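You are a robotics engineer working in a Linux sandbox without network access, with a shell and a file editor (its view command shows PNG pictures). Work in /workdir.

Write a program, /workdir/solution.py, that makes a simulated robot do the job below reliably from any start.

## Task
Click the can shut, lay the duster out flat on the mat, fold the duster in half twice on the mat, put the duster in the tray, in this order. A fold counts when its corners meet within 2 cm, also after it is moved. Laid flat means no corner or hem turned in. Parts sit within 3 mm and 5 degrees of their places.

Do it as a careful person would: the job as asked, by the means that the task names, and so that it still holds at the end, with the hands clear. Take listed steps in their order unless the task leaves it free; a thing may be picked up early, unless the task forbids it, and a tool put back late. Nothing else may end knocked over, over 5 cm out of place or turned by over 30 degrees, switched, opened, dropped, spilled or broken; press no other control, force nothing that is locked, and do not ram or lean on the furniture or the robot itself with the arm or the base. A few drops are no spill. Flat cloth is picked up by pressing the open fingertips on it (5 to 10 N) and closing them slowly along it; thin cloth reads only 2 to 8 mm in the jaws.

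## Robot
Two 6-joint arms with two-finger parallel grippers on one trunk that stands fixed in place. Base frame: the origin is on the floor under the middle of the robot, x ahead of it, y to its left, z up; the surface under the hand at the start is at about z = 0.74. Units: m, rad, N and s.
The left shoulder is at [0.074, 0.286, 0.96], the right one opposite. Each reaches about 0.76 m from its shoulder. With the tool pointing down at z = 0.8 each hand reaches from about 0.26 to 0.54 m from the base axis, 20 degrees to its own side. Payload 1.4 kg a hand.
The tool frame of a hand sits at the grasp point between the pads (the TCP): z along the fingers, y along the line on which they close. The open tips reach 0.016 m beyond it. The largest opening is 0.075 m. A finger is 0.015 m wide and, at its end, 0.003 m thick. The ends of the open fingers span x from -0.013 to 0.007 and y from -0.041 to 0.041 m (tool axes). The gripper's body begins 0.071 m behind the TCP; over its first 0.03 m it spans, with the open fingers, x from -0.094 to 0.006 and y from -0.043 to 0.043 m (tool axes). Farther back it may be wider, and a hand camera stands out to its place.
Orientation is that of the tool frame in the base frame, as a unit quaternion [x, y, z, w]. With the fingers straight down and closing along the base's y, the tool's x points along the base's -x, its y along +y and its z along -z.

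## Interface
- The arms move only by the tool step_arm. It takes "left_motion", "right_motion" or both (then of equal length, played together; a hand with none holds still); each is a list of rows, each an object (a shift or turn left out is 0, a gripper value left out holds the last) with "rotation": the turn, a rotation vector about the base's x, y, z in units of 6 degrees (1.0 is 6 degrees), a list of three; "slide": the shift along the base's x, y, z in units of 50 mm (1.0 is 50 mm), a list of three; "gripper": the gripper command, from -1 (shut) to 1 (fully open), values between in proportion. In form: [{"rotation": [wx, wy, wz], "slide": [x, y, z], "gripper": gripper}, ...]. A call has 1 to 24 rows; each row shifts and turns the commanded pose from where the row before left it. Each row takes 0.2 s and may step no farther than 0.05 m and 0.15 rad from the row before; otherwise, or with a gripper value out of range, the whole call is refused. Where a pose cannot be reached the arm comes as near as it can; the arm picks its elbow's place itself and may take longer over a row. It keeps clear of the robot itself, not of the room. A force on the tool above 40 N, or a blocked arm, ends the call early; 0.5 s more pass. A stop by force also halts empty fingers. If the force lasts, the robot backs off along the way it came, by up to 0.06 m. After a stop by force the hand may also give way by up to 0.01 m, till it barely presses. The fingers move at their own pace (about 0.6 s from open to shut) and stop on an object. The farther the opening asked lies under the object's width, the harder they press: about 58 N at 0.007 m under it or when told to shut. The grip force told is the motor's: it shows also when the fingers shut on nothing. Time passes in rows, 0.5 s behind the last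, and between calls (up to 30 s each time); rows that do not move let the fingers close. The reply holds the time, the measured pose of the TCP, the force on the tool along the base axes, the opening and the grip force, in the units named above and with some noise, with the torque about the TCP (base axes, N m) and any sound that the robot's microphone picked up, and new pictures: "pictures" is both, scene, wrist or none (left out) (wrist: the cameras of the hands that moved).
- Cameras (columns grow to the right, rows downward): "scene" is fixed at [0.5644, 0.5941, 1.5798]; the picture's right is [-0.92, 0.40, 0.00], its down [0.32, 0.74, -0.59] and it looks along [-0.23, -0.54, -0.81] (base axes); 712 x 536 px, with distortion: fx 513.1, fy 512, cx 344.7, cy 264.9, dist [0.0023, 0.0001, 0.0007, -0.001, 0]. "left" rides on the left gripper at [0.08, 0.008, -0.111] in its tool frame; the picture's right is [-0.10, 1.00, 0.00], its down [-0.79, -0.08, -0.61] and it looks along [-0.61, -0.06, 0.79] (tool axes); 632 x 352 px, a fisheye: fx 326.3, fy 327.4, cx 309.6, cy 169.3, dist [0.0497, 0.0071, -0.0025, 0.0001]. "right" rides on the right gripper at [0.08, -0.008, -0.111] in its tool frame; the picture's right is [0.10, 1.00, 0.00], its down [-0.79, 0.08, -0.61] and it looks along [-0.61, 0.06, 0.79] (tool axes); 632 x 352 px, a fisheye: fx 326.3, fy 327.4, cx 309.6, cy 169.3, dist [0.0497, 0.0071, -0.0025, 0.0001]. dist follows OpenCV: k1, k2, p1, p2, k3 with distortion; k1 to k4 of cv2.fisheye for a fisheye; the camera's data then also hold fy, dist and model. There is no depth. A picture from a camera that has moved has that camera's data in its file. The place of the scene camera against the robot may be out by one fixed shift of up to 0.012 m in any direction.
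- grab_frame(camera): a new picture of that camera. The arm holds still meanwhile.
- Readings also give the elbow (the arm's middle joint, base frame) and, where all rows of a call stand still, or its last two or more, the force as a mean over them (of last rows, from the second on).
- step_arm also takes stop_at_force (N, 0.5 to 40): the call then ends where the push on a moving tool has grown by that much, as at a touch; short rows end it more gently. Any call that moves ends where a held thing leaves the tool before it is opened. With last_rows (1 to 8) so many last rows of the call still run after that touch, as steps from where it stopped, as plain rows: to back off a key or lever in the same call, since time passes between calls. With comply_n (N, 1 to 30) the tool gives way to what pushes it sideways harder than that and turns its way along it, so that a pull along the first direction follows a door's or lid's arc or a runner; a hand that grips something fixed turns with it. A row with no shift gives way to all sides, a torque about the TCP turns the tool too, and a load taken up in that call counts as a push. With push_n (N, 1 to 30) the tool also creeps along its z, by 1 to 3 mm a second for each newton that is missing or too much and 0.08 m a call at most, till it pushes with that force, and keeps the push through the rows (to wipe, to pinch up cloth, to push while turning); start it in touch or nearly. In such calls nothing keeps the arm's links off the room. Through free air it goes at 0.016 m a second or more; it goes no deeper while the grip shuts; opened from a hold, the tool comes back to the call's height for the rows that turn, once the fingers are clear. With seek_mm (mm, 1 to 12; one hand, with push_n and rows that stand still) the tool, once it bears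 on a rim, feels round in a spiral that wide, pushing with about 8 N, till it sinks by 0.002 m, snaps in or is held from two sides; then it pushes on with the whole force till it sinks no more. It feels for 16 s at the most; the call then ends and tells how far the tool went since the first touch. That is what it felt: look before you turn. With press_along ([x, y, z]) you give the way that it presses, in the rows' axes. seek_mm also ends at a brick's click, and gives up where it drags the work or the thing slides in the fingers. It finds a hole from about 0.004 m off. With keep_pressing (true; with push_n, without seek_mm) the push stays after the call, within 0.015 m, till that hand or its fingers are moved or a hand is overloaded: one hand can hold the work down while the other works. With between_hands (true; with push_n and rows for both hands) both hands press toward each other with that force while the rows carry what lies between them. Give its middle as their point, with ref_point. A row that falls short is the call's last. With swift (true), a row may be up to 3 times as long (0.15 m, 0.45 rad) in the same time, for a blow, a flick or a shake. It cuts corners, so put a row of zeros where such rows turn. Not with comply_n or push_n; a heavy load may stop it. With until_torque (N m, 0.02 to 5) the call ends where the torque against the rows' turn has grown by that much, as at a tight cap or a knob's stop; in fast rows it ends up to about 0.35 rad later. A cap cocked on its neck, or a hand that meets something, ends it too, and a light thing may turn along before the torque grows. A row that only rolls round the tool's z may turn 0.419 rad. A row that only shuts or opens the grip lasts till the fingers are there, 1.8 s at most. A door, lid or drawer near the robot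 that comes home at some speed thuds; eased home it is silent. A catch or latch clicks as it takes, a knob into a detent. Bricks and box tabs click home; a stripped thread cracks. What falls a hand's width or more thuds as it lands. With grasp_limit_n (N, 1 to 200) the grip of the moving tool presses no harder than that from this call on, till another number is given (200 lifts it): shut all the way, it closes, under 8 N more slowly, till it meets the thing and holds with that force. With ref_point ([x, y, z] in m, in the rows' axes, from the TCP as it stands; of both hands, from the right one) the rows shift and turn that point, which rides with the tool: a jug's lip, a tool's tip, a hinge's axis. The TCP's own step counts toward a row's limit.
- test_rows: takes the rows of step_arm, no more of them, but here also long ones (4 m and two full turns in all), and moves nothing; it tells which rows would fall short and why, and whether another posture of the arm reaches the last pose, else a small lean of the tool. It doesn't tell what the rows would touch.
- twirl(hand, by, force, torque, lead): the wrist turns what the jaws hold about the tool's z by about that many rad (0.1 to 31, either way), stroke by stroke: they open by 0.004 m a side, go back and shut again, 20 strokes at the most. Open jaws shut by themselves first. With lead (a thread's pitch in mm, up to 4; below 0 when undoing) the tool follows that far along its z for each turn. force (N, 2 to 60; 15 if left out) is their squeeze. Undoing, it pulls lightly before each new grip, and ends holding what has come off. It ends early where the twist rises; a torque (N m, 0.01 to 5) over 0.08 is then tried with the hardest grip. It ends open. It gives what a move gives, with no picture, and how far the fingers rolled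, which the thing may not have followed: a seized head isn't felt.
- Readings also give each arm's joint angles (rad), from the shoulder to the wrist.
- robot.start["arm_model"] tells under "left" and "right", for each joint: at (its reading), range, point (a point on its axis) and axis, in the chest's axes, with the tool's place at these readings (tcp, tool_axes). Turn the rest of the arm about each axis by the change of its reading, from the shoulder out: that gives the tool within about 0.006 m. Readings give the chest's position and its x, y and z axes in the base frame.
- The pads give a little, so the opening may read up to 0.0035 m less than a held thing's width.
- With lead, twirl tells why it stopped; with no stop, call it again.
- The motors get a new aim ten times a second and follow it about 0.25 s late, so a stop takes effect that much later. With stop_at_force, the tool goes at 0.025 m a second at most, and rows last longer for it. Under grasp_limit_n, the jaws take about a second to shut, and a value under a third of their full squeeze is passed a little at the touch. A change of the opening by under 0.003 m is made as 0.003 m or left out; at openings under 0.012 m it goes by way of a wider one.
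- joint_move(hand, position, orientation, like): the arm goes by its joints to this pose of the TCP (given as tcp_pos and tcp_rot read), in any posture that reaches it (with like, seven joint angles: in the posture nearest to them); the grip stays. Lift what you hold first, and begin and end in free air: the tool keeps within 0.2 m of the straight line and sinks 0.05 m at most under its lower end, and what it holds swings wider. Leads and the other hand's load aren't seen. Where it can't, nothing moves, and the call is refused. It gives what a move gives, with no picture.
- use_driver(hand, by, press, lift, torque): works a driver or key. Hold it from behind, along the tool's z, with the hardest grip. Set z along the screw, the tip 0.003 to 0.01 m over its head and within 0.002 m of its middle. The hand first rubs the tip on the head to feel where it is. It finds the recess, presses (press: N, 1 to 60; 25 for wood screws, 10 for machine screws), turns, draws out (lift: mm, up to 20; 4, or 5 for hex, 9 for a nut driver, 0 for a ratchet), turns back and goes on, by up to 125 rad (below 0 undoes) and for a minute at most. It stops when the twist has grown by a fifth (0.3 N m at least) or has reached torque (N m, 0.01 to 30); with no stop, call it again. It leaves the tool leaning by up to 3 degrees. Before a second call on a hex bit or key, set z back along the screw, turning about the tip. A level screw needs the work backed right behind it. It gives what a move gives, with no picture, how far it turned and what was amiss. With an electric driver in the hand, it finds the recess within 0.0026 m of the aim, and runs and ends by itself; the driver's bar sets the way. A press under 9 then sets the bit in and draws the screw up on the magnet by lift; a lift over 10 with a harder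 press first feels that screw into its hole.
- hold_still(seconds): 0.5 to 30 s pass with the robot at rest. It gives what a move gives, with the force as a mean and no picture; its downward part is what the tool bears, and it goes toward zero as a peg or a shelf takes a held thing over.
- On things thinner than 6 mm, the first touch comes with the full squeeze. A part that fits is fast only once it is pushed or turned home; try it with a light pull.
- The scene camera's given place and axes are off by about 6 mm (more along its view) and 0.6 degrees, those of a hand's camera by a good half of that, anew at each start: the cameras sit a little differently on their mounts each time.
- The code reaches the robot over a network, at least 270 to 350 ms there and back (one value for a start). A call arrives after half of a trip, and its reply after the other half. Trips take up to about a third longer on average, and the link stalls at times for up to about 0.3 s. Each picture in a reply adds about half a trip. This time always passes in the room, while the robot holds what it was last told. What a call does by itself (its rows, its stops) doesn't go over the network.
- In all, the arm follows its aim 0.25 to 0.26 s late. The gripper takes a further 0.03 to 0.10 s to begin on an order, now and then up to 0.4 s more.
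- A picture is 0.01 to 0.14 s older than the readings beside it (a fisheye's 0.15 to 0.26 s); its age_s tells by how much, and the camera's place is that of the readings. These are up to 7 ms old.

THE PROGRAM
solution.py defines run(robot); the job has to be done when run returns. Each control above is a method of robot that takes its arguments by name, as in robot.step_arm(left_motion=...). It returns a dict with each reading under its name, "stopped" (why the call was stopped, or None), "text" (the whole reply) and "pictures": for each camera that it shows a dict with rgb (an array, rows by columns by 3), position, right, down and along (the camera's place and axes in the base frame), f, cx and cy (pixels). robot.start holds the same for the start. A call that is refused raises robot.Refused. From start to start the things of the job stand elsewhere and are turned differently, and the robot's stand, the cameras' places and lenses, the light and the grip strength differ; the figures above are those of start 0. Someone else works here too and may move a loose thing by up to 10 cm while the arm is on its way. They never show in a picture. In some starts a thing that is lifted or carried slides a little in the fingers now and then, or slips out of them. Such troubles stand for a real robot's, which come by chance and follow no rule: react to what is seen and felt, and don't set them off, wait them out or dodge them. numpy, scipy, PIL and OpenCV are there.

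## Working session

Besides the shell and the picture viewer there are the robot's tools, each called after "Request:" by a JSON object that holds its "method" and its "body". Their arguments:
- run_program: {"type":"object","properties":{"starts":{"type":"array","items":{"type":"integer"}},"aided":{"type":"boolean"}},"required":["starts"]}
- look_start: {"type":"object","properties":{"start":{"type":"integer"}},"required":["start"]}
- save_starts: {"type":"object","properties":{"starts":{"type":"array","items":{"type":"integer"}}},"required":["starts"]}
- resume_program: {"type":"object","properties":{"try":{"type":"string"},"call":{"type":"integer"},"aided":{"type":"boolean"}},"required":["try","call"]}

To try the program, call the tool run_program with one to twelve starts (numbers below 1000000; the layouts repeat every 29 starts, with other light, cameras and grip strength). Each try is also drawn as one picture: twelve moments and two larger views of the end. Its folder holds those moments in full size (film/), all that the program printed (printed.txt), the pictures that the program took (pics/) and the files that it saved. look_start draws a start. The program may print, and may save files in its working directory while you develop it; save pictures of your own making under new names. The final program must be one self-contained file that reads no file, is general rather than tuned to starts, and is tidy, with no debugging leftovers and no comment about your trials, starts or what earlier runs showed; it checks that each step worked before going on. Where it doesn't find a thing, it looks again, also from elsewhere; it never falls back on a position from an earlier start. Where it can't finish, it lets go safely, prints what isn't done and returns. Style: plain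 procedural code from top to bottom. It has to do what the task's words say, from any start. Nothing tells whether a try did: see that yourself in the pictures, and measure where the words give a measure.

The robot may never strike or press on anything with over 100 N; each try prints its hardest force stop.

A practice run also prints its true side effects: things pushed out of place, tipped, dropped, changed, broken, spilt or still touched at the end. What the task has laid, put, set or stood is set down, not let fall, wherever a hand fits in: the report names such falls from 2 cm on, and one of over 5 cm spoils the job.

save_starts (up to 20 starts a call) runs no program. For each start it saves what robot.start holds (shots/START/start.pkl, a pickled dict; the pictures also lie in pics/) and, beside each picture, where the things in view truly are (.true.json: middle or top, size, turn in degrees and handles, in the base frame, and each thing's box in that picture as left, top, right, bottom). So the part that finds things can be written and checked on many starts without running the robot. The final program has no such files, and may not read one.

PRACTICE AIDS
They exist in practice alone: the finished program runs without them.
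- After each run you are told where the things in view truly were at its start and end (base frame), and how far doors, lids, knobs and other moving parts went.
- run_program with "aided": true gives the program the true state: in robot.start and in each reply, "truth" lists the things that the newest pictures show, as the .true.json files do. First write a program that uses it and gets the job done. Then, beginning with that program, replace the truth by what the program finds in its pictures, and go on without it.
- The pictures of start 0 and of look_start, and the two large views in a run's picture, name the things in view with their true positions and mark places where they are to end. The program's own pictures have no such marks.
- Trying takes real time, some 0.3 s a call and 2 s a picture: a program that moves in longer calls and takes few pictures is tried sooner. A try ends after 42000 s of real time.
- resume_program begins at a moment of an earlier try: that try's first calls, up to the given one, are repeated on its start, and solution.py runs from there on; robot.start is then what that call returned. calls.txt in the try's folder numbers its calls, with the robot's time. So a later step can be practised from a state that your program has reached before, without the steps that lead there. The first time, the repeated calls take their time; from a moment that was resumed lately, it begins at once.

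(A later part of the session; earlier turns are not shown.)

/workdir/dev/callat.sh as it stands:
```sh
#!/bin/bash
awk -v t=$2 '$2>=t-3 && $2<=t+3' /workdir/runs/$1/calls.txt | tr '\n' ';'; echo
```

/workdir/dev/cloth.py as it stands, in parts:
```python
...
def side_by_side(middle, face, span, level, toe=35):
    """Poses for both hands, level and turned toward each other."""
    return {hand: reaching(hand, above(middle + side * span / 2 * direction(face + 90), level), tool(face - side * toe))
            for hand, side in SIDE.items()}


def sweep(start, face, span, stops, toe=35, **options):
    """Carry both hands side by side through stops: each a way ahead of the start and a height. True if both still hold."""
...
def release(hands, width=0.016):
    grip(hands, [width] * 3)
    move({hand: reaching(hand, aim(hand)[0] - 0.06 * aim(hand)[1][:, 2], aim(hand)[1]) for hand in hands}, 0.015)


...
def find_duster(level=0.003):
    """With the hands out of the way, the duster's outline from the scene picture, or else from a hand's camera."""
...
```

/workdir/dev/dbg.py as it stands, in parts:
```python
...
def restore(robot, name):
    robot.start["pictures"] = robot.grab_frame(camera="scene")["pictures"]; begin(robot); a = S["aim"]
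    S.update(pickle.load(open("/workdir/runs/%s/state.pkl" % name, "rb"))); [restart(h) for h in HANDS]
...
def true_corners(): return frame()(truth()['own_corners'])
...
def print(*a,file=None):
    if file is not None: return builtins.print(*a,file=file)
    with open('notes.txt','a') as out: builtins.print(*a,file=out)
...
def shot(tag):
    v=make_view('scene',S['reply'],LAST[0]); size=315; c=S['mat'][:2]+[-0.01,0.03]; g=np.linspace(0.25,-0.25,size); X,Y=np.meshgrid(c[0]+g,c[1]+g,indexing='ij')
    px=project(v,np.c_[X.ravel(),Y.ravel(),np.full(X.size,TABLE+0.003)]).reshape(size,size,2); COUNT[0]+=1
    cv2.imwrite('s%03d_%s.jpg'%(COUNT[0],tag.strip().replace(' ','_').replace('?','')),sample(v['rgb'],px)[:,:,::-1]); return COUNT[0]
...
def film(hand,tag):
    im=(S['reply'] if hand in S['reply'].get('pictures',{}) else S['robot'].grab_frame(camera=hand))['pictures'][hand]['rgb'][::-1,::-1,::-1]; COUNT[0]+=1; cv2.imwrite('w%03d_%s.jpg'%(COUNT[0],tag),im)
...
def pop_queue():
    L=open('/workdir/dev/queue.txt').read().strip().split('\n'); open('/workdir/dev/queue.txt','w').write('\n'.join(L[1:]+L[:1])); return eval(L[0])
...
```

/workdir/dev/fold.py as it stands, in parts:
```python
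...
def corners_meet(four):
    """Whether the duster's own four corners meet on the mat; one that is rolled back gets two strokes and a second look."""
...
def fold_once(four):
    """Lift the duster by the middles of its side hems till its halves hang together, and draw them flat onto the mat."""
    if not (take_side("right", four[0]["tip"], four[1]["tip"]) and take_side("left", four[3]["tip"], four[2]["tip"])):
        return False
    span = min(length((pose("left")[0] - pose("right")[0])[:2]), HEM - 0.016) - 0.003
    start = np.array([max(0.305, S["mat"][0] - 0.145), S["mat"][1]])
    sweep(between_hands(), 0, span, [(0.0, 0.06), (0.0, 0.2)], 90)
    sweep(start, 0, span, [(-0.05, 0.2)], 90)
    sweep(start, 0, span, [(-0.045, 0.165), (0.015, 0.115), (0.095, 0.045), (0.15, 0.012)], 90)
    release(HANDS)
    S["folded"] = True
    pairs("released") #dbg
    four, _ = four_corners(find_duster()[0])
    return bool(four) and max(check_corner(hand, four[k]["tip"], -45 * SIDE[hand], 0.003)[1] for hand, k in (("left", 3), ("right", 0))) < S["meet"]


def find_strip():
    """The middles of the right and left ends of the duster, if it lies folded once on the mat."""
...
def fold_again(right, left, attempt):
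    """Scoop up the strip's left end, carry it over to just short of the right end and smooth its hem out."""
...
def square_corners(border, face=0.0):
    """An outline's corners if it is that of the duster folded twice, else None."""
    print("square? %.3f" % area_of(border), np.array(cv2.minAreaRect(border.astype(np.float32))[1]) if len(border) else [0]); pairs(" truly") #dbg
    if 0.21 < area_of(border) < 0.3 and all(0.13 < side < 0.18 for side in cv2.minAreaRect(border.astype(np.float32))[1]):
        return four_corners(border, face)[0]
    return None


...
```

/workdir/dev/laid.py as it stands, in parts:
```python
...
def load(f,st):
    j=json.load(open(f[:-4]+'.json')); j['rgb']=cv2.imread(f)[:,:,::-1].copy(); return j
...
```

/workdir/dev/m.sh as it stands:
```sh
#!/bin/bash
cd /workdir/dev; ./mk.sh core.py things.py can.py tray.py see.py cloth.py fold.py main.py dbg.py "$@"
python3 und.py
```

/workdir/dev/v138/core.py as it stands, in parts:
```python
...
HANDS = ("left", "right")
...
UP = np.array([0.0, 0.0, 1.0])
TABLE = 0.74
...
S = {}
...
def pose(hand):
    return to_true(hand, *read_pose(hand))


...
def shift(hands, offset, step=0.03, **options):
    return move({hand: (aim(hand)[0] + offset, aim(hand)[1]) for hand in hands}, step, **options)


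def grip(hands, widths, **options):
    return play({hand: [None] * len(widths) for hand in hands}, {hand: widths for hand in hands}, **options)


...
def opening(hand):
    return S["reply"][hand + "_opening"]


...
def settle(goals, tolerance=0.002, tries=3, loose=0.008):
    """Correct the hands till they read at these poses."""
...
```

```bash
cd /workdir/dev; cat > cm.py <<'E'
import sys,glob,re,numpy as np
rows=[]
for run in sys.argv[1:]:
  for r in sorted(glob.glob('/workdir/runs/%s_*'%run),key=lambda r:int(r.split('start')[1])):
    st={}; rnd=0; sc=0
    for l in open(r+'/notes.txt'):
        m=re.match(r'#(\d+) (\w+) ([\d.]+) (\[\[.*\]\])',l)
        if l.startswith('== flat'): rnd+=1; st={}; sc=0
        if l.startswith(' scoop') and 'twicer' not in st: o=float(l.split()[-1]); sc+=1
        if m:
            t=m.group(2); first=t not in st; st[t]=np.array(eval(m.group(4)))
            if t=='twicer' and first and 'coming' in st:
                f=lambda v:'%3d,%3d,%3d'%tuple(v); a,b,c=st['oncer'],st['coming'],st['twicer']; d=c[:,None]-c[None]
                print(run,'%4s'%r.split('start')[1],rnd,sc,'o%.1f'%o,'| LL-UL once',f(a[3]-a[2]),'coming',f(b[3]-b[2]),'twice',f(c[3]-c[2]),'| top-low coming',f(b[2:].mean(0)-b[:2].mean(0)),'twice',f(c[2:].mean(0)-c[:2].mean(0)),'| %d/%d'%(np.linalg.norm(d[...,:2],axis=2).max(),np.linalg.norm(d,axis=2).max()))
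                rows.append(np.r_[rnd,o,c[3]-c[2],c[2:].mean(0)-c[:2].mean(0),c[1]-c[0]])
rows=np.array(rows); np.set_printoptions(precision=1,suppress=True,linewidth=150)
for name,k in (('thin',rows[:,1]<5),('thick',rows[:,1]>=5)):
    if k.any(): print(name,k.sum(),'median',np.median(rows[k,2:],axis=0),'mad',1.48*np.median(np.abs(rows[k,2:]-np.median(rows[k,2:],axis=0)),axis=0))
E
python3 cm.py 107 112 116
```

```text
107   29 1 1 o4.3 | LL-UL once   2, 10, -1 coming   5, 13, -8 twice   3,  3,  7 | top-low coming   2, 50,  7 twice -10,  1, 14 | 21/26
107   45 1 1 o4.4 | LL-UL once   1,  2, -7 coming  40, 31,-18 twice   1,  6,  5 | top-low coming  32, 45, 46 twice   3, -5, 11 | 12/15
107   54 1 1 o7.1 | LL-UL once  -1,  7, -8 coming  26, 61,-19 twice  -2,  4,  5 | top-low coming  21, 41, 16 twice  -2,  5,  6 | 9/13
107   57 1 1 o4.4 | LL-UL once   0, 10, -6 coming   5, 24,-17 twice  -1,  4, 10 | top-low coming  -1, 45, 25 twice  -3, -1,  4 | 7/11
107   61 1 1 o6.7 | LL-UL once  -1,  8, -4 coming   9, 22,-22 twice  -1,  5,  3 | top-low coming   5, 49, 14 twice  -2, -4,  5 | 8/9
107   64 1 1 o6.4 | LL-UL once -10, 26,  0 coming   3, 17, -8 twice  -5,  4, -1 | top-low coming   7, 63, 17 twice  -1,  2, 14 | 6/16
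107   65 1 1 o7.0 | LL-UL once  -7,  3, -3 coming   7, 17,-38 twice  43, 74, -4 | top-low coming  26, 64, 25 twice  20, 31,  6 | 85/85
112   34 1 1 o4.3 | LL-UL once  11, -7, -4 coming  32, 18,-13 twice  16, 11,  6 | top-low coming  32, 56, 38 twice  16,  5,  1 | 28/28
112   60 1 1 o4.0 | LL-UL once   7,  0, -2 coming  33, 56,-22 twice   4,  9,  0 | top-low coming  26, 43, 33 twice   7, -5,  7 | 13/14
112   62 1 1 o2.9 | LL-UL once  38, -6, -5 coming  37, 38,-24 twice  12, 13, 14 | top-low coming  26, 45, 38 twice   3,  2, 12 | 33/34
112   64 1 1 o4.1 | LL-UL once  10, -3,  8 coming  12, -1,  4 twice   3, 20,  0 | top-low coming  26, 72, 26 twice  -8,  5, 15 | 22/27
112   65 1 1 o2.9 | LL-UL once   4, -1, -5 coming  25,  5,-19 twice  50, 75, -4 | top-low coming  28, 73, 13 twice  19, 26,  5 | 90/90
112   65 2 1 o6.5 | LL-UL once   4,  6, -1 coming   9,  3, -4 twice   5,  1, -1 | top-low coming   3, 58, 19 twice  -6,  0, 13 | 12/18
112   66 1 1 o4.0 | LL-UL once   7, -4, -1 coming  33, 41,-37 twice   2, 10,  4 | top-low coming  30, 44, 40 twice  -2, -7,  8 | 14/15
112   68 1 1 o4.0 | LL-UL once  10, -1, -8 coming  29, 19,-20 twice   8, 14,  5 | top-low coming  28, 54, 42 twice   4,  2,  8 | 16/17
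112   70 1 1 o4.1 | LL-UL once   4,  0,  0 coming  14, 15,-18 twice   2, 10, -2 | top-low coming   5, 59, 11 twice  -2,  7, 11 | 13/19
112   75 1 1 o5.9 | LL-UL once  23,-18, -5 coming  13,-19,-23 twice  17, 25, 10 | top-low coming  12, 58, 16 twice   7,  2, 10 | 30/31
112   75 2 1 o7.0 | LL-UL once   4,  4,-13 coming   7,  6,-27 twice   3,  7,  9 | top-low coming   8, 60, 14 twice  -6,  3,  7 | 17/20
112   84 1 1 o7.0 | LL-UL once  12,  2,  0 coming  15,  2, -2 twice   9,  8, -1 | top-low coming  16, 67, 13 twice   4,  2,  9 | 15/17
116  121 1 1 o7.9 | LL-UL once  10, -4, -1 coming  35, 24,-42 twice  10,  6, -1 | top-low coming  26, 52, 26 twice   1,  5, 10 | 11/15
116  121 2 1 o4.0 | LL-UL once  -2, -1,-15 coming   1, 42, 11 twice  -6, 14, 11 | top-low coming  30, 21, 38 twice   9, -3,  4 | 19/20
116  121 3 3 o9.0 | LL-UL once  10,  3,  0 coming   4,  9, -3 twice  -1, 16, -2 | top-low coming   2, 24, 18 twice   2, 20, 17 | 31/37
116  122 1 2 o4.3 | LL-UL once  -6, 10,-21 coming  -4, -3,-15 twice  -6, 19,  8 | top-low coming  21, 65, 15 twice   6, -4,  4 | 22/22
116  122 2 1 o7.4 | LL-UL once  10, -1, -4 coming   7,-10, -5 twice   6, 18,  6 | top-low coming   4, 52, 13 twice   1, 10, 16 | 21/27
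116  123 1 1 o7.6 | LL-UL once   7,  4,  0 coming   5, -4,-11 twice   4,  8,  1 | top-low coming   5, 69, 10 twice   2, 10, 10 | 16/20
116  123 2 1 o4.2 | LL-UL once   5,  2, -4 coming  15,  8, -5 twice   1, 15,  4 | top-low coming  20, 54, 19 twice  -1,-13, 14 | 23/25
116  124 1 1 o6.7 | LL-UL once  12, -4,  3 coming  15, 16,-16 twice   8,  5, -2 | top-low coming  17, 49, 33 twice   7,  0,  9 | 16/18
116  126 1 1 o3.8 | LL-UL once   8,  1, -6 coming  35, 45,-49 twice  17,  2,  5 | top-low coming  33, 43, 23 twice  14, -3,  3 | 26/26
116  126 2 1 o8.8 | LL-UL once   7, -5, -3 coming  18,  7,-13 twice   4, 26, -5 | top-low coming  13, 21, 16 twice   8, 10, 10 | 26/28
116  128 1 1 o4.3 | LL-UL once  12, -1,  0 coming  34, 39,-17 twice  53, 27, -3 | top-low coming  25, 41, 31 twice  20,  5,  4 | 59/59
116  128 2 3 o3.1 | LL-UL once   9, -3, -2 coming  23, 27,  1 twice   6, 12,  1 | top-low coming  19, 48, 17 twice  13, -7, 15 | 24/28
116  129 1 1 o8.2 | LL-UL once   5,  0, -2 coming  44, 26,-20 twice   8, 11,  0 | top-low coming  31, 54, 38 twice   5,  4,  8 | 14/17
116  130 1 1 o7.0 | LL-UL once  11,  3,  2 coming  11, -1, -2 twice   9,  7, -2 | top-low coming  14, 66, 14 twice   7,  3, 10 | 14/17
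116  130 2 1 o6.2 | LL-UL once   6,  2, -4 coming   7,  3, -1 twice   0, 12,  6 | top-low coming  44, 65, 17 twice  10,  1, 18 | 16/25
116  131 1 1 o5.7 | LL-UL once   3,  1, -2 coming   8, 13,-25 twice   1,  4,  6 | top-low coming  20, 69, 22 twice   4, -3,  9 | 7/14
116  132 2 1 o7.0 | LL-UL once  12,  4,  0 coming  17, 15,-34 twice  11,  8,  0 | top-low coming   6, 55, 24 twice   2,  7, 13 | 17/20
thin 17 median [ 3.  12.   5.   4.  -1.5  8.  -6.   4.   2. ] mad [5.9 4.4 5.9 9.6 5.9 5.9 3.  3.  1.5]
thick 19 median [ 5.   8.   0.   2.5  3.5 10.  -7.   2.   2. ] mad [5.9 5.9 3.  6.7 4.4 3.7 7.4 3.  3. ]
```

```bash
cd /workdir/dev; ls ../runs/116_start129 | head -50; cat wv.py w2.py
```

```text
calls.txt
film
film.png
log.txt
notes.txt
p007_side.pkl
p008_drawn.pkl
p009_side.pkl
p010_drawn.pkl
p012_once.pkl
p013_once.pkl
p022_twice.pkl
p029_tray.pkl
pics
printed.txt
s001_truly_t=204_0.24.jpg
s002_hang_0.17.jpg
s003_wedge_0.55.jpg
s004_truly_t=366_0.94.jpg
s005_truly_t=389_0.98.jpg
s006_truly_t=389_0.98.jpg
s011_released.jpg
s012_oncel.jpg
s013_oncer.jpg
s014_truly.jpg
s018_lifted.jpg
s020_coming.jpg
s021_truly.jpg
s022_twicer.jpg
s023_truly.jpg
s026_scooped.jpg
s027_rim.jpg
s028_truly.jpg
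s029_trayl.jpg
s030_home.jpg
settle.txt
solution.py
state.pkl
w007_side.jpg
w008_drawn.jpg
w009_side.jpg
w010_drawn.jpg
w015_r-3.4.jpg
w016_o8.2.jpg
w017_lift.jpg
w019_coming.jpg
w024_r-4.0.jpg
w025_o3.8.jpg
import cv2,glob,sys,numpy as np
d=sorted(glob.glob('/workdir/runs/%s_*'%sys.argv[1]))[0]+'/'; print(open(d+'notes.txt').read())
def rows(ims,n):
    ims=ims+[np.zeros_like(ims[0])]*(-len(ims)%n); return [np.hstack(ims[i:i+n]) for i in range(0,len(ims),n)]
w=[cv2.resize(cv2.imread(f),(420,234)) for f in sorted(glob.glob(d+'w*.jpg'))]; s=[cv2.imread(f) for f in sorted(glob.glob(d+'s0*.jpg'))][-4:]
cv2.imwrite('/workdir/tmp/a.png',np.vstack((rows(w,3) if w else [])+rows(s,4)))
import sys,glob,cv2,numpy as np
# w2.py RUN... : notes and one row of pictures a run
rows=[]
for run in sys.argv[1:]:
    r=glob.glob('/workdir/runs/%s_*'%run)[0]; print('--',run); print(''.join(l for l in open(r+'/notes.txt') if not l.startswith(('strip','#1 ',' ends'))),open(r+'/printed.txt').read()[-400:])
    ims=[cv2.resize(cv2.imread(f)[100:,126:506],(219,146),interpolation=cv2.INTER_AREA) for f in sorted(glob.glob(r+'/w*.jpg'))[:5]]
    ims+=[cv2.imread(sorted(glob.glob(r+'/s*.jpg'))[-1])[100:246,70:235]]
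    rows.append(np.hstack(ims+[0*ims[0]]*(6-len(ims))))
cv2.imwrite('/workdir/tmp/a.png',np.vstack(rows))
```

```bash
cd /workdir/dev; python3 - <<'E'
import cv2,glob,numpy as np,pickle
rows=[]
for s in (129,123,130,128):
    d='/workdir/runs/116_start%d/'%s
    ws=sorted(glob.glob(d+'w*.jpg')); k=[i for i,f in enumerate(ws) if 'coming' in f][0]
    ims=[cv2.resize(cv2.imread(f),(376,210)) for f in ws[k-2:k+1]]
    p=pickle.load(open(sorted(glob.glob(d+'p*twice.pkl'))[0],'rb'))[0]['rgb'][::-1,::-1,::-1]
    ims.append(cv2.resize(p,(376,210)))
    ims.append(cv2.resize(cv2.imread(sorted(glob.glob(d+'s*coming.jpg'))[0]),(210,210)))
    rows.append(np.hstack(ims))
cv2.imwrite('/workdir/tmp/a.png',np.vstack(rows))
E
```

```text
(no output)
```

View /workdir/tmp/a.png

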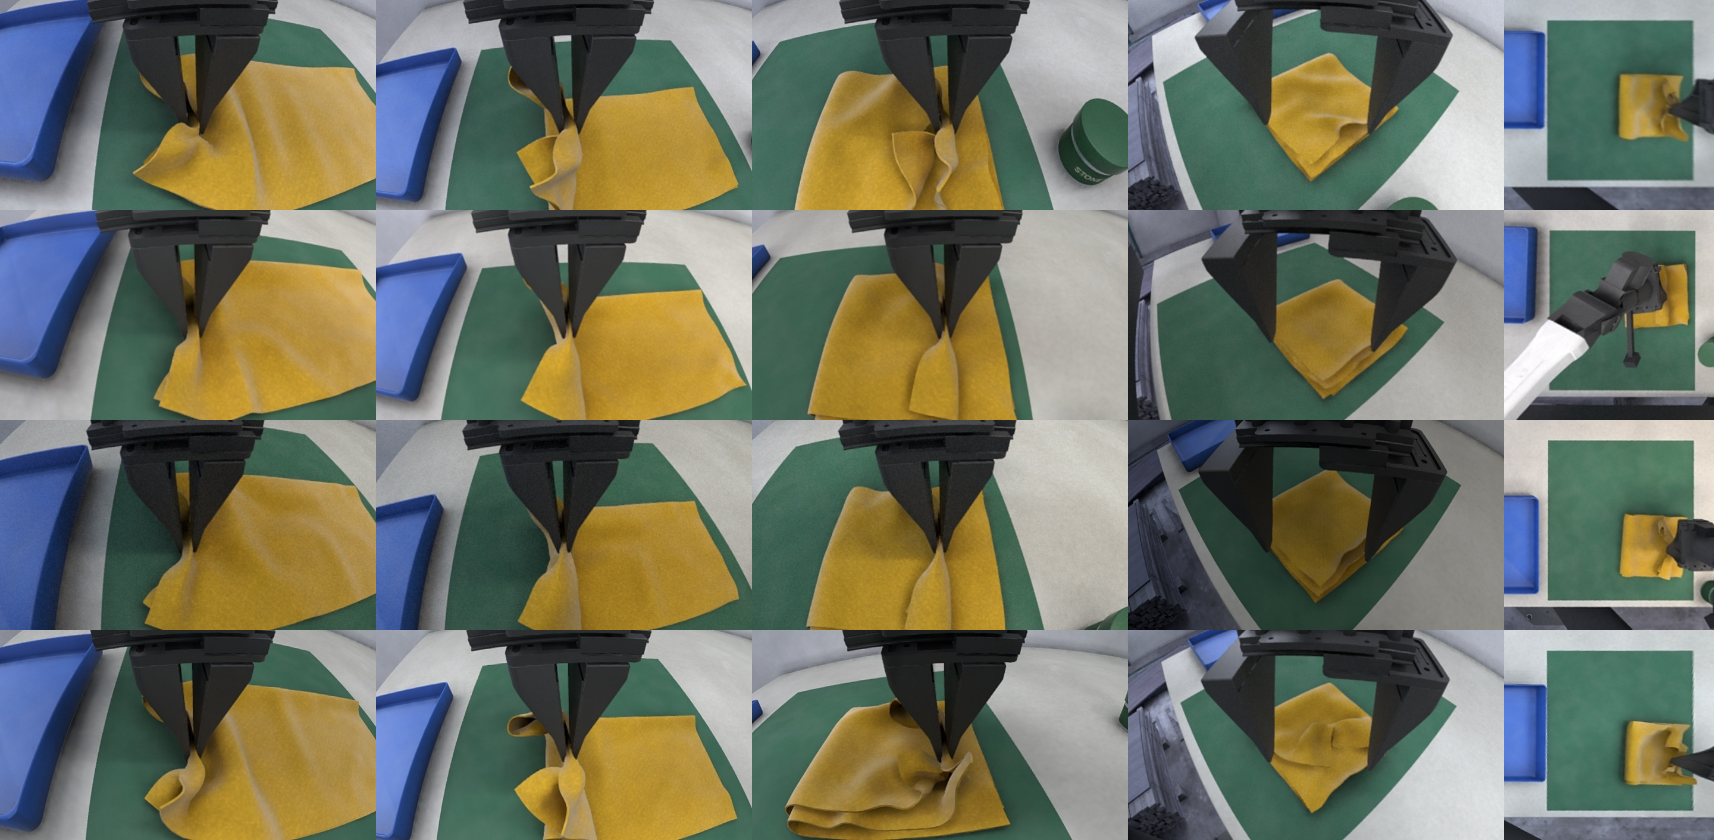

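```bash
cd /workdir/dev; python3 - <<'E'
import glob,re,numpy as np
for run in ('112','116'):
  for r in sorted(glob.glob('/workdir/runs/%s_*'%run),key=lambda r:int(r.split('start')[1])):
    st={}; rnd=0; sc=[]
    for l in open(r+'/notes.txt'):
        m=re.match(r'#(\d+) (\w+) ([\d.]+) (\[\[.*\]\])',l)
        if l.startswith('== flat'): rnd+=1; st={}; sc=[]
        if l.startswith(' scoop') and 'twicer' not in st:
            sc.append(l.strip())
            if len(sc)==1: a=st['oncer']; print('\n',run,r.split('start')[1],rnd,a[3]-a[2],l.strip()[6:],end=' ')
        if m:
            st[m.group(2)]=b=np.array(eval(m.group(4)))
            if m.group(2)=='coming' and len(sc)==1: print('CURL' if b[2,2]>36 else 'neat',end='')
E
for r in 113 114 115; do echo; echo == $r; grep -v '^#' ../runs/${r}_*/notes.txt | cut -c1-200 | head -30; done; cat e55.py e56.py
```

```text
 112 34 1 [11 -7 -4] slid 1 -1.4/8/12 STOP -1.6/10/7 -1.4/10/11 -0.8/5/12 -0.8/4/12 o 4.3 CURL
 112 60 1 [ 7  0 -2] slid 1 -1.3/7/13 -1.4/8/14 STOP -0.9/9/6 -0.1/6/9 0.1/1/11 o 4.0 CURL
 112 62 1 [38 -6 -5] slid 2 -0.9/4/12 STOP -1.0/7/8 -0.8/7/9 -0.0/1/11 0.0/1/13 o 2.9 CURL
 112 64 1 [10 -3  8] slid 0 -1.4/7/13 -0.9/5/14 -0.8/5/14 1.1/-2/14 0.8/-3/16 o 4.1 neat
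 112 65 1 [ 4 -1 -5] slid 1 -1.1/6/11 -1.5/8/12 -1.1/7/13 1.4/-7/16 1.6/-5/13 o 2.9 neat
 112 65 2 [ 4  6 -1] slid 2 -1.1/6/11 -1.3/8/12 -1.1/8/13 0.0/-1/14 0.8/-4/13 o 6.5 neat
 112 66 1 [ 7 -4 -1] slid 1 -1.1/4/14 -0.2/3/13 -0.6/5/12 0.5/0/12 0.6/-2/14 o 4.0 CURL
 112 68 1 [10 -1 -8] slid 1 -1.0/6/12 -1.0/8/13 STOP -0.9/8/7 -0.3/7/13 -0.2/2/15 o 4.0 CURL
 112 70 1 [4 0 0] slid 1 -1.2/7/12 STOP -1.6/10/6 -0.7/9/8 0.1/-0/12 0.1/2/15 o 4.1 neat
 112 75 1 [ 23 -18  -5] slid 5 -1.3/7/12 -1.4/8/17 STOP -1.5/10/7 -0.9/7/12 -0.5/2/11 o 5.9 neat
 112 75 2 [  4   4 -13] slid 1 -1.0/6/11 -1.2/8/14 -0.4/3/15 STOP 0.7/0/6 0.4/1/10 o 7.0 CURL
 112 84 1 [12  2  0] slid 1 -1.5/8/11 STOP -1.8/11/7 -1.7/11/11 -0.8/4/11 -0.6/2/13 o 7.0 neat
 116 121 1 [10 -4 -1] slid 1 STOP -1.0/8/9 -1.0/6/12 -1.0/6/13 -0.7/4/13 -0.2/-1/14 o 7.9 CURL
 116 121 2 [ -2  -1 -15] slid 1 -1.1/6/13 STOP -0.9/9/7 -0.5/7/10 -0.8/6/16 -1.3/7/13 o 4.0 neat
 116 121 3 [10  3  0] slid 2 STOP -0.9/6/10 -0.9/5/12 -1.0/6/15 -0.5/5/15 -0.5/3/13 o 2.5 
 116 122 1 [ -6  10 -21] slid 2 -1.3/8/13 STOP -1.6/10/7 -1.4/8/11 -0.5/6/15 -0.0/0/14 o 2.8 
 116 122 2 [10 -1 -4] slid 1 STOP -1.0/8/10 -0.7/5/12 -0.9/6/12 -0.1/3/15 -0.6/-0/15 o 7.4 neat
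 116 123 1 [7 4 0] slid 1 -1.1/5/13 STOP -1.1/8/7 -0.9/7/12 -1.1/6/14 -0.9/2/14 o 7.6 neat
 116 123 2 [ 5  2 -4] slid 3 -0.8/4/12 STOP -1.0/8/9 -0.9/7/12 STOP -1.7/10/3 -1.4/10/6 o 4.2 neat
 116 124 1 [12 -4  3] slid 2 -1.0/5/14 STOP -1.0/8/6 -0.7/7/11 -1.4/7/16 -1.3/5/15 o 6.7 CURL
 116 126 1 [ 8  1 -6] slid 3 STOP -1.1/6/10 -1.1/7/13 -0.8/7/13 0.6/-3/12 0.4/-2/14 o 3.8 CURL
 116 126 2 [ 7 -5 -3] slid 2 -1.2/6/11 -1.2/7/14 STOP -0.8/6/6 0.1/5/11 -0.7/1/12 o 8.8 neat
 116 128 1 [12 -1  0] slid 1 -0.9/6/12 -0.8/7/13 -0.3/6/15 1.0/-5/12 1.3/-6/13 o 4.3 CURL
 116 128 2 [ 9 -3 -2] slid 0 -0.7/6/11 -1.1/6/12 -0.5/5/13 1.1/-6/12 1.0/-4/12 o 2.7 
 116 129 1 [ 5  0 -2] slid 2 -1.4/7/12 -1.3/9/14 -0.9/6/16 0.4/-4/14 1.4/-10/11 o 8.2 CURL
 116 130 1 [11  3  2] slid 1 -1.2/7/13 STOP -1.4/10/6 -1.1/9/10 -0.0/1/13 0.2/-0/13 o 7.0 neat
 116 130 2 [ 6  2 -4] slid 2 -1.2/6/12 STOP -1.3/9/6 -1.1/9/10 -0.5/5/16 -0.6/1/13 o 6.2 neat
 116 131 1 [ 3  1 -2] slid 0 -1.2/6/13 STOP -0.9/6/7 -0.9/8/11 -0.1/0/13 0.0/0/14 o 5.7 CURL
 116 132 1 [12  3 -7] slid 1 STOP -1.0/7/9 -0.8/6/13 -0.9/7/13 0.4/-2/14 0.3/-2/15 o 7.2 CURL
 116 132 2 [12  4  0] slid 1 -1.2/6/13 STOP -1.3/9/7 -0.9/8/10 0.3/-0/12 -0.1/1/14 o 7.0 CURL
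== 113

== 114
 ends [(93, 1), (91, 1)]
 pinch right take_side w 46 roll 0.0/-0.2 lean -0 off -0 -1 z 0.6 up 19 o 2.2
 ends [(97, 1), (90, 1)]
 middle r got 8 surplus 1:1
 ends [(97, 2), (91, 2)]
 pinch left take_side w 46 roll 0.0/0.1 lean -0 off -0 -0 z -0.4 up 18 o 2.2
 ends [(96, 2), (91, 2)]
 middle l got 5 surplus 1:0
 gap 5 e0
 gap 2 e0
== True

== 115
 ends [(93, 1), (92, 1)]
 pinch right take_side w 46 roll 0.0/0.4 lean -0 off 0 1 z -0.1 up 22 o 2.2
 ends [(95, 0), (89, 2)]
 middle r got 14 surplus 35:34
 ends [(94, 1), (90, 1)]
 pinch right take_side w 52 roll 0.0/0.1 lean -0 off 1 1 z 0.3 up 18 o 8.1
 ends [(93, 0), (89, 2)]
 middle r got -8 surplus -11:-14
 ends [(96, 1), (91, 2)]
 pinch left take_side w 46 roll 0.0/0.6 lean -0 off -2 2 z -0.4 up 21 o 2.2
 ends [(96, 2), (89, 2)]
 middle l got 17 surplus 28:28
 ends [(95, 1), (92, 2)]
 pinch left take_side w 52 roll 0.0/-0.1 lean -0 off -0 -0 z -0.3 up 22 o 7.4
 ends [(93, 2), (89, 2)]
 middle l got -6 surplus -18:-18
 ends [(92, 1), (93, 1)]
 pinch left take_side w 46 roll 0.0/0.5 lean -0 off -1 2 z 0.0 up 16 o 3.3
 ends [(90, 2), (89, 2)]
 middle l got 5 surplus -1:-1
 gap 11 e0
 gap 9 e0
== True
V={}; LIMIT=9999
def setup(): pass
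def try_pinch(hand, xy, yaw, width, force, rows, lean=0):
    R = posed(hand, above(xy, 0), yaw, lean)[1]; push = dict(PRESS, push_n=force)
    travel({hand: (above(xy, 0.04), R)}, 0.05, {hand: width})
    lower(hand, above(xy, 0.009), R, widths={hand: width})
    ok=press([hand], width, 6, **push); z=height(hand); c0=true_corners()[S["roles"]]; roll=np.degrees(pose(hand)[1][2,1])
    shut([hand], rows, **push)
    d=(true_corners()[S["roles"]]-c0)*1000
    print("w %.0f f %.0f rows %d lean %d z %.1f roll %.1f -> o %.1f" % (width*1000, force, rows, lean, z*1000, roll, opening(hand)*1000), ok, d[:,1].round()); film(hand, "o%.1f"%(opening(hand)*1000))
    grip([hand], width * np.array([0.2, 0.4, 0.6, 0.8, 1, 1, 1]), **push)
    shift([hand], 0.07*UP)
def run(robot):
    restore(robot, "112_start%d" % startno())
    c=pairs("start")
    for share,inside,width,force,rows in pop_queue():
        c=true_corners()[S["roles"]]
        try_pinch("left", c[0,:2]+share*(c[3,:2]-c[0,:2])+[inside,0], 0, width, force, rows)
    park(); pairs("after")
LIMIT=9999
def setup(): pass
def run(robot):
    V=pop_queue(); restore(robot, "%s_start%d" % (V.get("run","112"),startno())); print(V)
    c=pairs("start"); hand="left"; width=V["w"]
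    xy=(c[0,:2]+c[3,:2])/2+[V["x"],V["y"]]; R=posed(hand, above(xy,0), 0)[1]
    travel({hand: (above(xy, 0.04), R)}, 0.08, {hand: width})
    lower(hand, above(xy, 0.009), R, widths={hand: width})
    press([hand], width, 6, **dict(PRESS,push_n=V["seq"][0][1]))
    for to,f,rows in V["seq"]:
        if f<=0: move({hand:(above(aim(hand)[0],-f/1000),aim(hand)[1])},0.012,rest=2); print("z",height(hand))
        ok=grip([hand], np.linspace(width,to/1000,rows+1)[1:], **(dict(PRESS,push_n=f) if f>0 else {})); width=to/1000
        print(to,f,"o%.1f"%(opening(hand)*1000),((true_corners()[S["roles"]]-c)[:,1]*1000).round(),"" if ok else "STOP",np.round(S["reply"]["left_wrist_force"]),(pose(hand)[0][:2]-xy)*1000)
    way=direction(90)
    def go(stops,yaw=0,lean=0): follow(hand,[(above(xy+a*way,l),tilted(tool(yaw,lean*l/0.165),direction(90+yaw),-t)) for a,l,t in stops])
    def rel(tag):
        c=true_corners()[S["roles"]]*1000; shot(tag); d=c[:,None]-c[None]; print(tag,"%d/%d"%(np.linalg.norm(d[...,:2],axis=2).max(),np.linalg.norm(d,axis=2).max()),*["%d,%d,%d"%tuple(v) for v in c[1:]-c[0]])
    P={"A":[(-0.16,0.165,35),(-0.15,0.145,35),(-0.07,0.12,40),(-0.01,0.09,45),(0.045,0.045,50),(0.09,0.012,50)],
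       "B":[(-0.16,0.165,35),(-0.15,0.14,35),(-0.09,0.115,40),(-0.03,0.07,45),(0.02,0.03,50),(0.1,0.012,50)],
       "C":[(-0.13,0.165,15),(-0.125,0.14,15),(-0.06,0.115,15),(0.0,0.07,15),(0.05,0.03,15),(0.11,0.012,15)],
       "D":[(-0.16,0.165,60),(-0.15,0.135,60),(-0.09,0.11,60),(-0.03,0.07,60),(0.02,0.03,60),(0.09,0.016,58)]}
    go([(0,0.165,15)]); rel("hang")
    for k,(name,yaw,lean) in enumerate(V["path"]):
        if k: go([(0.05,0.08,30),(0,0.165,15)])
        go(P[name],yaw,lean); rel("%s%d_%d"%(name,yaw,lean))
    release([hand],0.016); park(); rel("done"); keep()grep: ../runs/113_*/notes.txt: No such file or directory
```

```bash
cd /workdir/dev; ./callat.sh 138_start70 343; cat > e64.py <<'E'
V={}; LIMIT=9999
def setup(): pass
def rel(tag):
    c=true_corners()[S["roles"]]*1000; shot(tag); print(tag,"R %d,%d,%d"%tuple(c[1]-c[0]),"L %d,%d,%d"%tuple(c[2]-c[3]),"@",c[0,:2].round(),c[3,:2].round(),*[((pose(h)[0]-TABLE*UP)*1000).round() for h in ("right","left")],"o%.1f %.1f"%(opening("left")*1000,opening("right")*1000))
def run(robot):
    V.update(pop_queue()); restore(robot, "138_start70"); print(V)
    span=S["span"]; start = np.array([max(0.305, S["mat"][0] - 0.145), S["mat"][1]])
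    sweep(start, 0, span, [(-0.05, 0.2)], 90); rel("hang")
    sweep(start, 0, span, [(-0.045, 0.165), (0.015, 0.115), (0.095, 0.045), (0.14, 0.012)], 90); rel("laid"); film("left","laid")
    settle(side_by_side(start+[0.14,0],0,span,V["z"],90),0.002,2); rel("low")
    grip(HANDS,[0.016]*3); rel("open"); film("left","open")
    for k in range(3):
        shift(HANDS,np.r_[0.015,0,0],0.008,rest=1); rel("nudge"); film("left","nudge")
    release(HANDS); rel("up"); film("left","up"); find_strip()
E
./m.sh e64.py; echo 'dict(z=0.008)' > queue.txt
```

```text
160 342.8 s step_arm;
dups ['play', 'fold_once', 'run', 'report', 'pairs']
shadow cloth in layer_gap
undefined run {'refusal'}
```

Request:
{"method": "resume_program", "body": {"try": "138_start70", "call": 160, "aided": true}}

```text
start 70: the program ran to its end; ended at 380 s after 31 calls; force stops 0; side effects: none; picture: runs/139_start70/film.png
truly, at the start (base frame, m): wax can middle [0.394, -0.357, 0.759], turned -124.0 degrees; wax can lid middle [0.324, -0.249, 0.746], turned -170.0 degrees; duster middle [0.512, -0.221, 0.758], its own corners [[0.452, -0.207, 0.741], [0.44, -0.294, 0.755], [0.557, -0.184, 0.743], [0.491, -0.111, 0.744]], 25% lying open; mat top [0.46, 0.005, 0.74], turned -90.0 degrees; tray top [0.453, 0.266, 0.744], turned -116.0 degrees; crayon middle [0.372, -0.461, 0.748], turned -20.0 degrees; tray middle [0.453, 0.266, 0.755], turned -116.0 degrees
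truly, at the end (base frame, m): wax can middle [0.393, -0.356, 0.759], turned -123.0 degrees; wax can lid middle [0.393, -0.356, 0.777], turned -158.0 degrees; duster middle [0.4, 0.005, 0.742], its own corners [[0.328, 0.153, 0.741], [0.332, -0.144, 0.749], [0.337, -0.144, 0.742], [0.332, 0.153, 0.741]], 50% lying open; mat top [0.46, 0.005, 0.74], turned -90.0 degrees; tray top [0.461, 0.325, 0.744], turned -91.0 degrees; crayon middle [0.372, -0.461, 0.748], turned -20.0 degrees; tray middle [0.461, 0.325, 0.755], turned -91.0 degrees
```

```bash
cd /workdir/dev; python3 wv.py 139
```

```text
{'z': 0.008}
hang R -5,0,0 L -8,1,0 @ [ 263. -145.] [275. 150.] [ 273. -139.  209.] [269. 143. 210.] o2.2 2.2
laid R -7,0,6 L -6,0,0 @ [ 341. -148.] [334. 149.] [ 462. -140.   20.] [456. 144.  23.] o2.2 2.2
low R -6,0,6 L -5,0,0 @ [ 341. -148.] [339. 149.] [ 463. -136.   11.] [463. 138.  10.] o2.2 2.2
open R -7,0,6 L -4,0,0 @ [ 341. -148.] [338. 149.] [ 462. -136.    6.] [460. 138.   4.] o16.3 16.3
nudge R -7,0,6 L -4,0,0 @ [ 341. -148.] [338. 149.] [ 475. -137.    6.] [477. 135.   5.] o16.3 16.3
nudge R -4,0,6 L -3,0,0 @ [ 341. -148.] [338. 149.] [ 490. -136.    6.] [492. 134.   5.] o16.3 16.3
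nudge R -4,0,7 L -3,0,0 @ [ 341. -148.] [338. 149.] [ 505. -139.    6.] [506. 134.   4.] o16.3 16.3
up R -4,0,7 L -3,0,0 @ [ 341. -148.] [338. 149.] [ 511. -137.   62.] [510. 135.  62.] o16.3 16.3
strip? 0.480 [0.295 0.145 0.295 0.143] [(90, 6), (90, 6), (83, 4), (93, 3)]
#15 truly 0.50 [[341, -148, 2], [336, -148, 9], [334, 149, 1], [338, 149, 1]]
```

View /workdir/tmp/a.png

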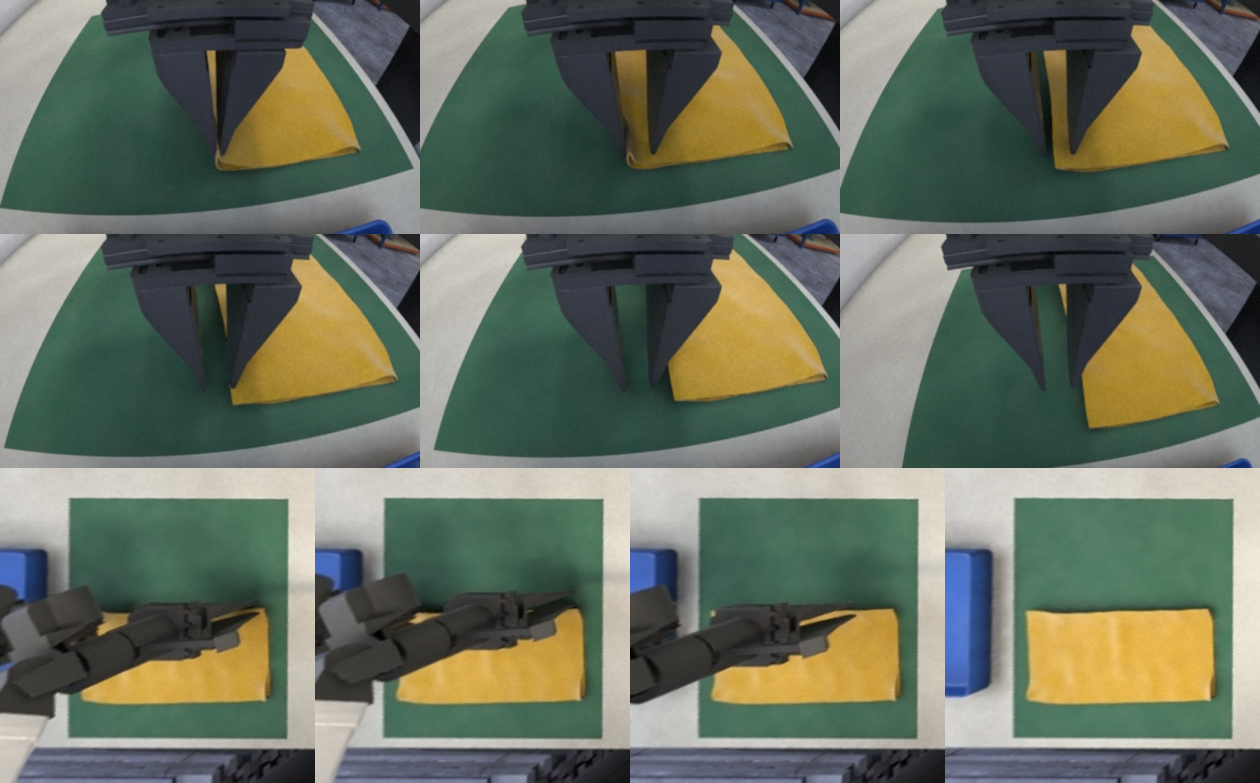

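```bash
cd /workdir/dev; cat ed.py; python3 - <<'E'
exec(open('ed.py').read())
s=open('fold.py').read()
s=s.replace('''    sweep(start, 0, span, [(-0.045, 0.165), (0.015, 0.115), (0.095, 0.045), (0.15, 0.012)], 90)
    release(HANDS)
''','''    sweep(start, 0, span, [(-0.045, 0.165), (0.015, 0.115), (0.09, 0.045), (0.13, 0.012)], 90)
    settle(side_by_side(start + [0.13, 0], 0, span, 0.008, 90), 0.002, 2)
    grip(HANDS, [0.016] * 3)
    shift(HANDS, np.array([0.038, 0, 0]), 0.008, rest=1)
    release(HANDS)
''')
open('fold.py','w').write(s)
E
tail -c 600 ../runs/139_start70/calls.txt; cat > e65.py <<'E'
V={}; LIMIT=9999
def setup(): pass
def rel(tag):
    c=true_corners()[S["roles"]]*1000; d=c[:,None]-c[None]; print(tag,"%d/%d"%(np.linalg.norm(d[...,:2],axis=2).max(),np.linalg.norm(d,axis=2).max()),*["%d,%d,%d"%tuple(v) for v in c[1:]-c[0]],"@",c[0,:2].round(),((pose("left")[0]-TABLE*UP)*1000).round()); film("left",tag)
def let_go(hand, way):
    grip([hand], [0.02, 0.03, 0.03, 0.03]); rel("opened")
    shift([hand], np.r_[0.02 * way, 0.0], 0.01); rel("nudged")
    shift([hand], 0.05 * UP); rel("up")
_iron=iron
def iron(*a):
    _iron(*a); rel("ironed")
def run(robot):
    V.update(pop_queue()); restore(robot, "138_start70"); print(V); S["meet"]=0.03
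    print(fold_again(*find_strip(),0)); four = square_corners(find_duster()[0]); corners_meet(four)
E
./m.sh e65.py
```

```text
import re
def sub(f,a,b,cnt=1):
    s=open(f).read(); assert a in s,(f,a); open(f,'w').write(s.replace(a,b,cnt))
def _find(s,name):
    m=re.search(r'^def %s\(.*?(?=\n\n\n(?:def |# ---)|\n*\Z)'%name,s,re.S|re.M); assert m,name; return m
def put(f,name,text):
    s=open(f).read(); m=_find(s,name); open(f,'w').write(s[:m.start()]+text.strip('\n')+s[m.end():])
def cut(f,name):
    s=open(f).read(); m=_find(s,name); open(f,'w').write(s[:m.start()-3]+s[m.end():]); return m.group(0)
def after(f,name,text):
    s=open(f).read(); m=_find(s,name); open(f,'w').write(s[:m.end()]+'\n\n\n'+text.strip('\n')+s[m.end():])
rm
165 350.9 s grab_frame
166 351.4 s grab_frame
167 353.0 s step_arm
168 354.2 s step_arm
169 354.7 s grab_frame
170 356.6 s step_arm
171 356.8 s grab_frame
172 357.4 s grab_frame
173 359.0 s step_arm
174 359.4 s grab_frame
175 359.9 s grab_frame
176 361.5 s step_arm
177 361.9 s grab_frame
178 362.4 s grab_frame
179 364.0 s step_arm
180 364.3 s grab_frame
181 364.8 s grab_frame
182 366.4 s step_arm
183 368.0 s step_arm
184 368.4 s grab_frame
185 369.0 s grab_frame
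186 370.7 s step_arm
187 372.1 s step_arm
188 373.8 s step_arm
189 378.7 s step_arm
190 379.0 s grab_frame
191 380.1 s grab_frame
dups ['play', 'iron', 'fold_once', 'let_go', 'run', 'report', 'pairs']
shadow cloth in layer_gap
undefined run {'refusal'}
```

Request:
{"method": "resume_program", "body": {"try": "139_start70", "call": 189, "aided": true}}

```text
start 70: the program ran to its end; ended at 474 s after 60 calls; force stops 0; side effects: none; picture: runs/140_start70/film.png
truly, at the start (base frame, m): wax can middle [0.394, -0.357, 0.759], turned -124.0 degrees; wax can lid middle [0.324, -0.249, 0.746], turned -170.0 degrees; duster middle [0.512, -0.221, 0.758], its own corners [[0.452, -0.207, 0.741], [0.44, -0.294, 0.755], [0.557, -0.184, 0.743], [0.491, -0.111, 0.744]], 25% lying open; mat top [0.46, 0.005, 0.74], turned -90.0 degrees; tray top [0.453, 0.266, 0.744], turned -116.0 degrees; crayon middle [0.372, -0.461, 0.748], turned -20.0 degrees; tray middle [0.453, 0.266, 0.755], turned -116.0 degrees
truly, at the end (base frame, m): wax can middle [0.393, -0.356, 0.759], turned -123.0 degrees; wax can lid middle [0.393, -0.356, 0.777], turned -158.0 degrees; duster middle [0.417, -0.061, 0.745], its own corners [[0.346, -0.131, 0.759], [0.341, -0.123, 0.749], [0.345, -0.125, 0.742], [0.349, -0.121, 0.756]], 26% lying open; mat top [0.46, 0.005, 0.74], turned -90.0 degrees; tray top [0.461, 0.325, 0.744], turned -91.0 degrees; tray middle [0.461, 0.325, 0.755], turned -91.0 degrees; crayon middle [0.372, -0.461, 0.748], turned -20.0 degrees
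```

```bash
cd /workdir/dev; python3 wv.py 140
```

```text
{'z': 0.008}
strip? 0.479 [0.295 0.144 0.295 0.143] [(91, 6), (89, 6), (83, 4), (93, 2)]
#1 truly 0.50 [[341, -148, 2], [336, -148, 9], [334, 149, 1], [338, 149, 1]]
 end [array([0.333, 0.148]), array([0.481, 0.148])]
 end [array([ 0.505, -0.142]), array([ 0.338, -0.147])]
 scoop slid 2 -1.1/7/13 STOP -1.0/7/6 -1.0/9/12 STOP 0.3/1/14 0.8/1/14 o 6.3
 behind 0.00 seen 0.00
#5 lifted 0.38 [[340, -142, 2], [336, -141, 9], [339, 71, 60], [351, 82, 57]]
#7 coming 0.25 [[340, -143, 2], [336, -142, 10], [337, -95, 18], [348, -82, 8]]
opened 40/51 -3,1,8 0,33,31 6,39,32 @ [ 340. -143.] [ 401. -106.   14.]
nudged 10/21 -3,1,7 1,-2,21 5,5,17 @ [ 340. -143.] [ 405. -129.   14.]
up 10/21 -3,1,7 1,-2,21 5,5,17 @ [ 340. -143.] [ 401. -128.   51.]
ironed 9/20 -3,1,7 2,-4,20 4,4,16 @ [ 349. -137.] [ 443. -110.   56.]
ironed 10/18 -3,2,7 0,-6,17 4,3,14 @ [ 349. -129.] [ 375. -107.   66.]
True
square? 0.259 [0.157 0.157]
#13 truly 0.26 [[349, -129, 2], [345, -127, 9], [350, -135, 19], [353, -125, 16]]
#14 twicer 0.26 [[349, -129, 2], [345, -127, 9], [350, -135, 19], [353, -125, 16]]
 gap 13 e0
```

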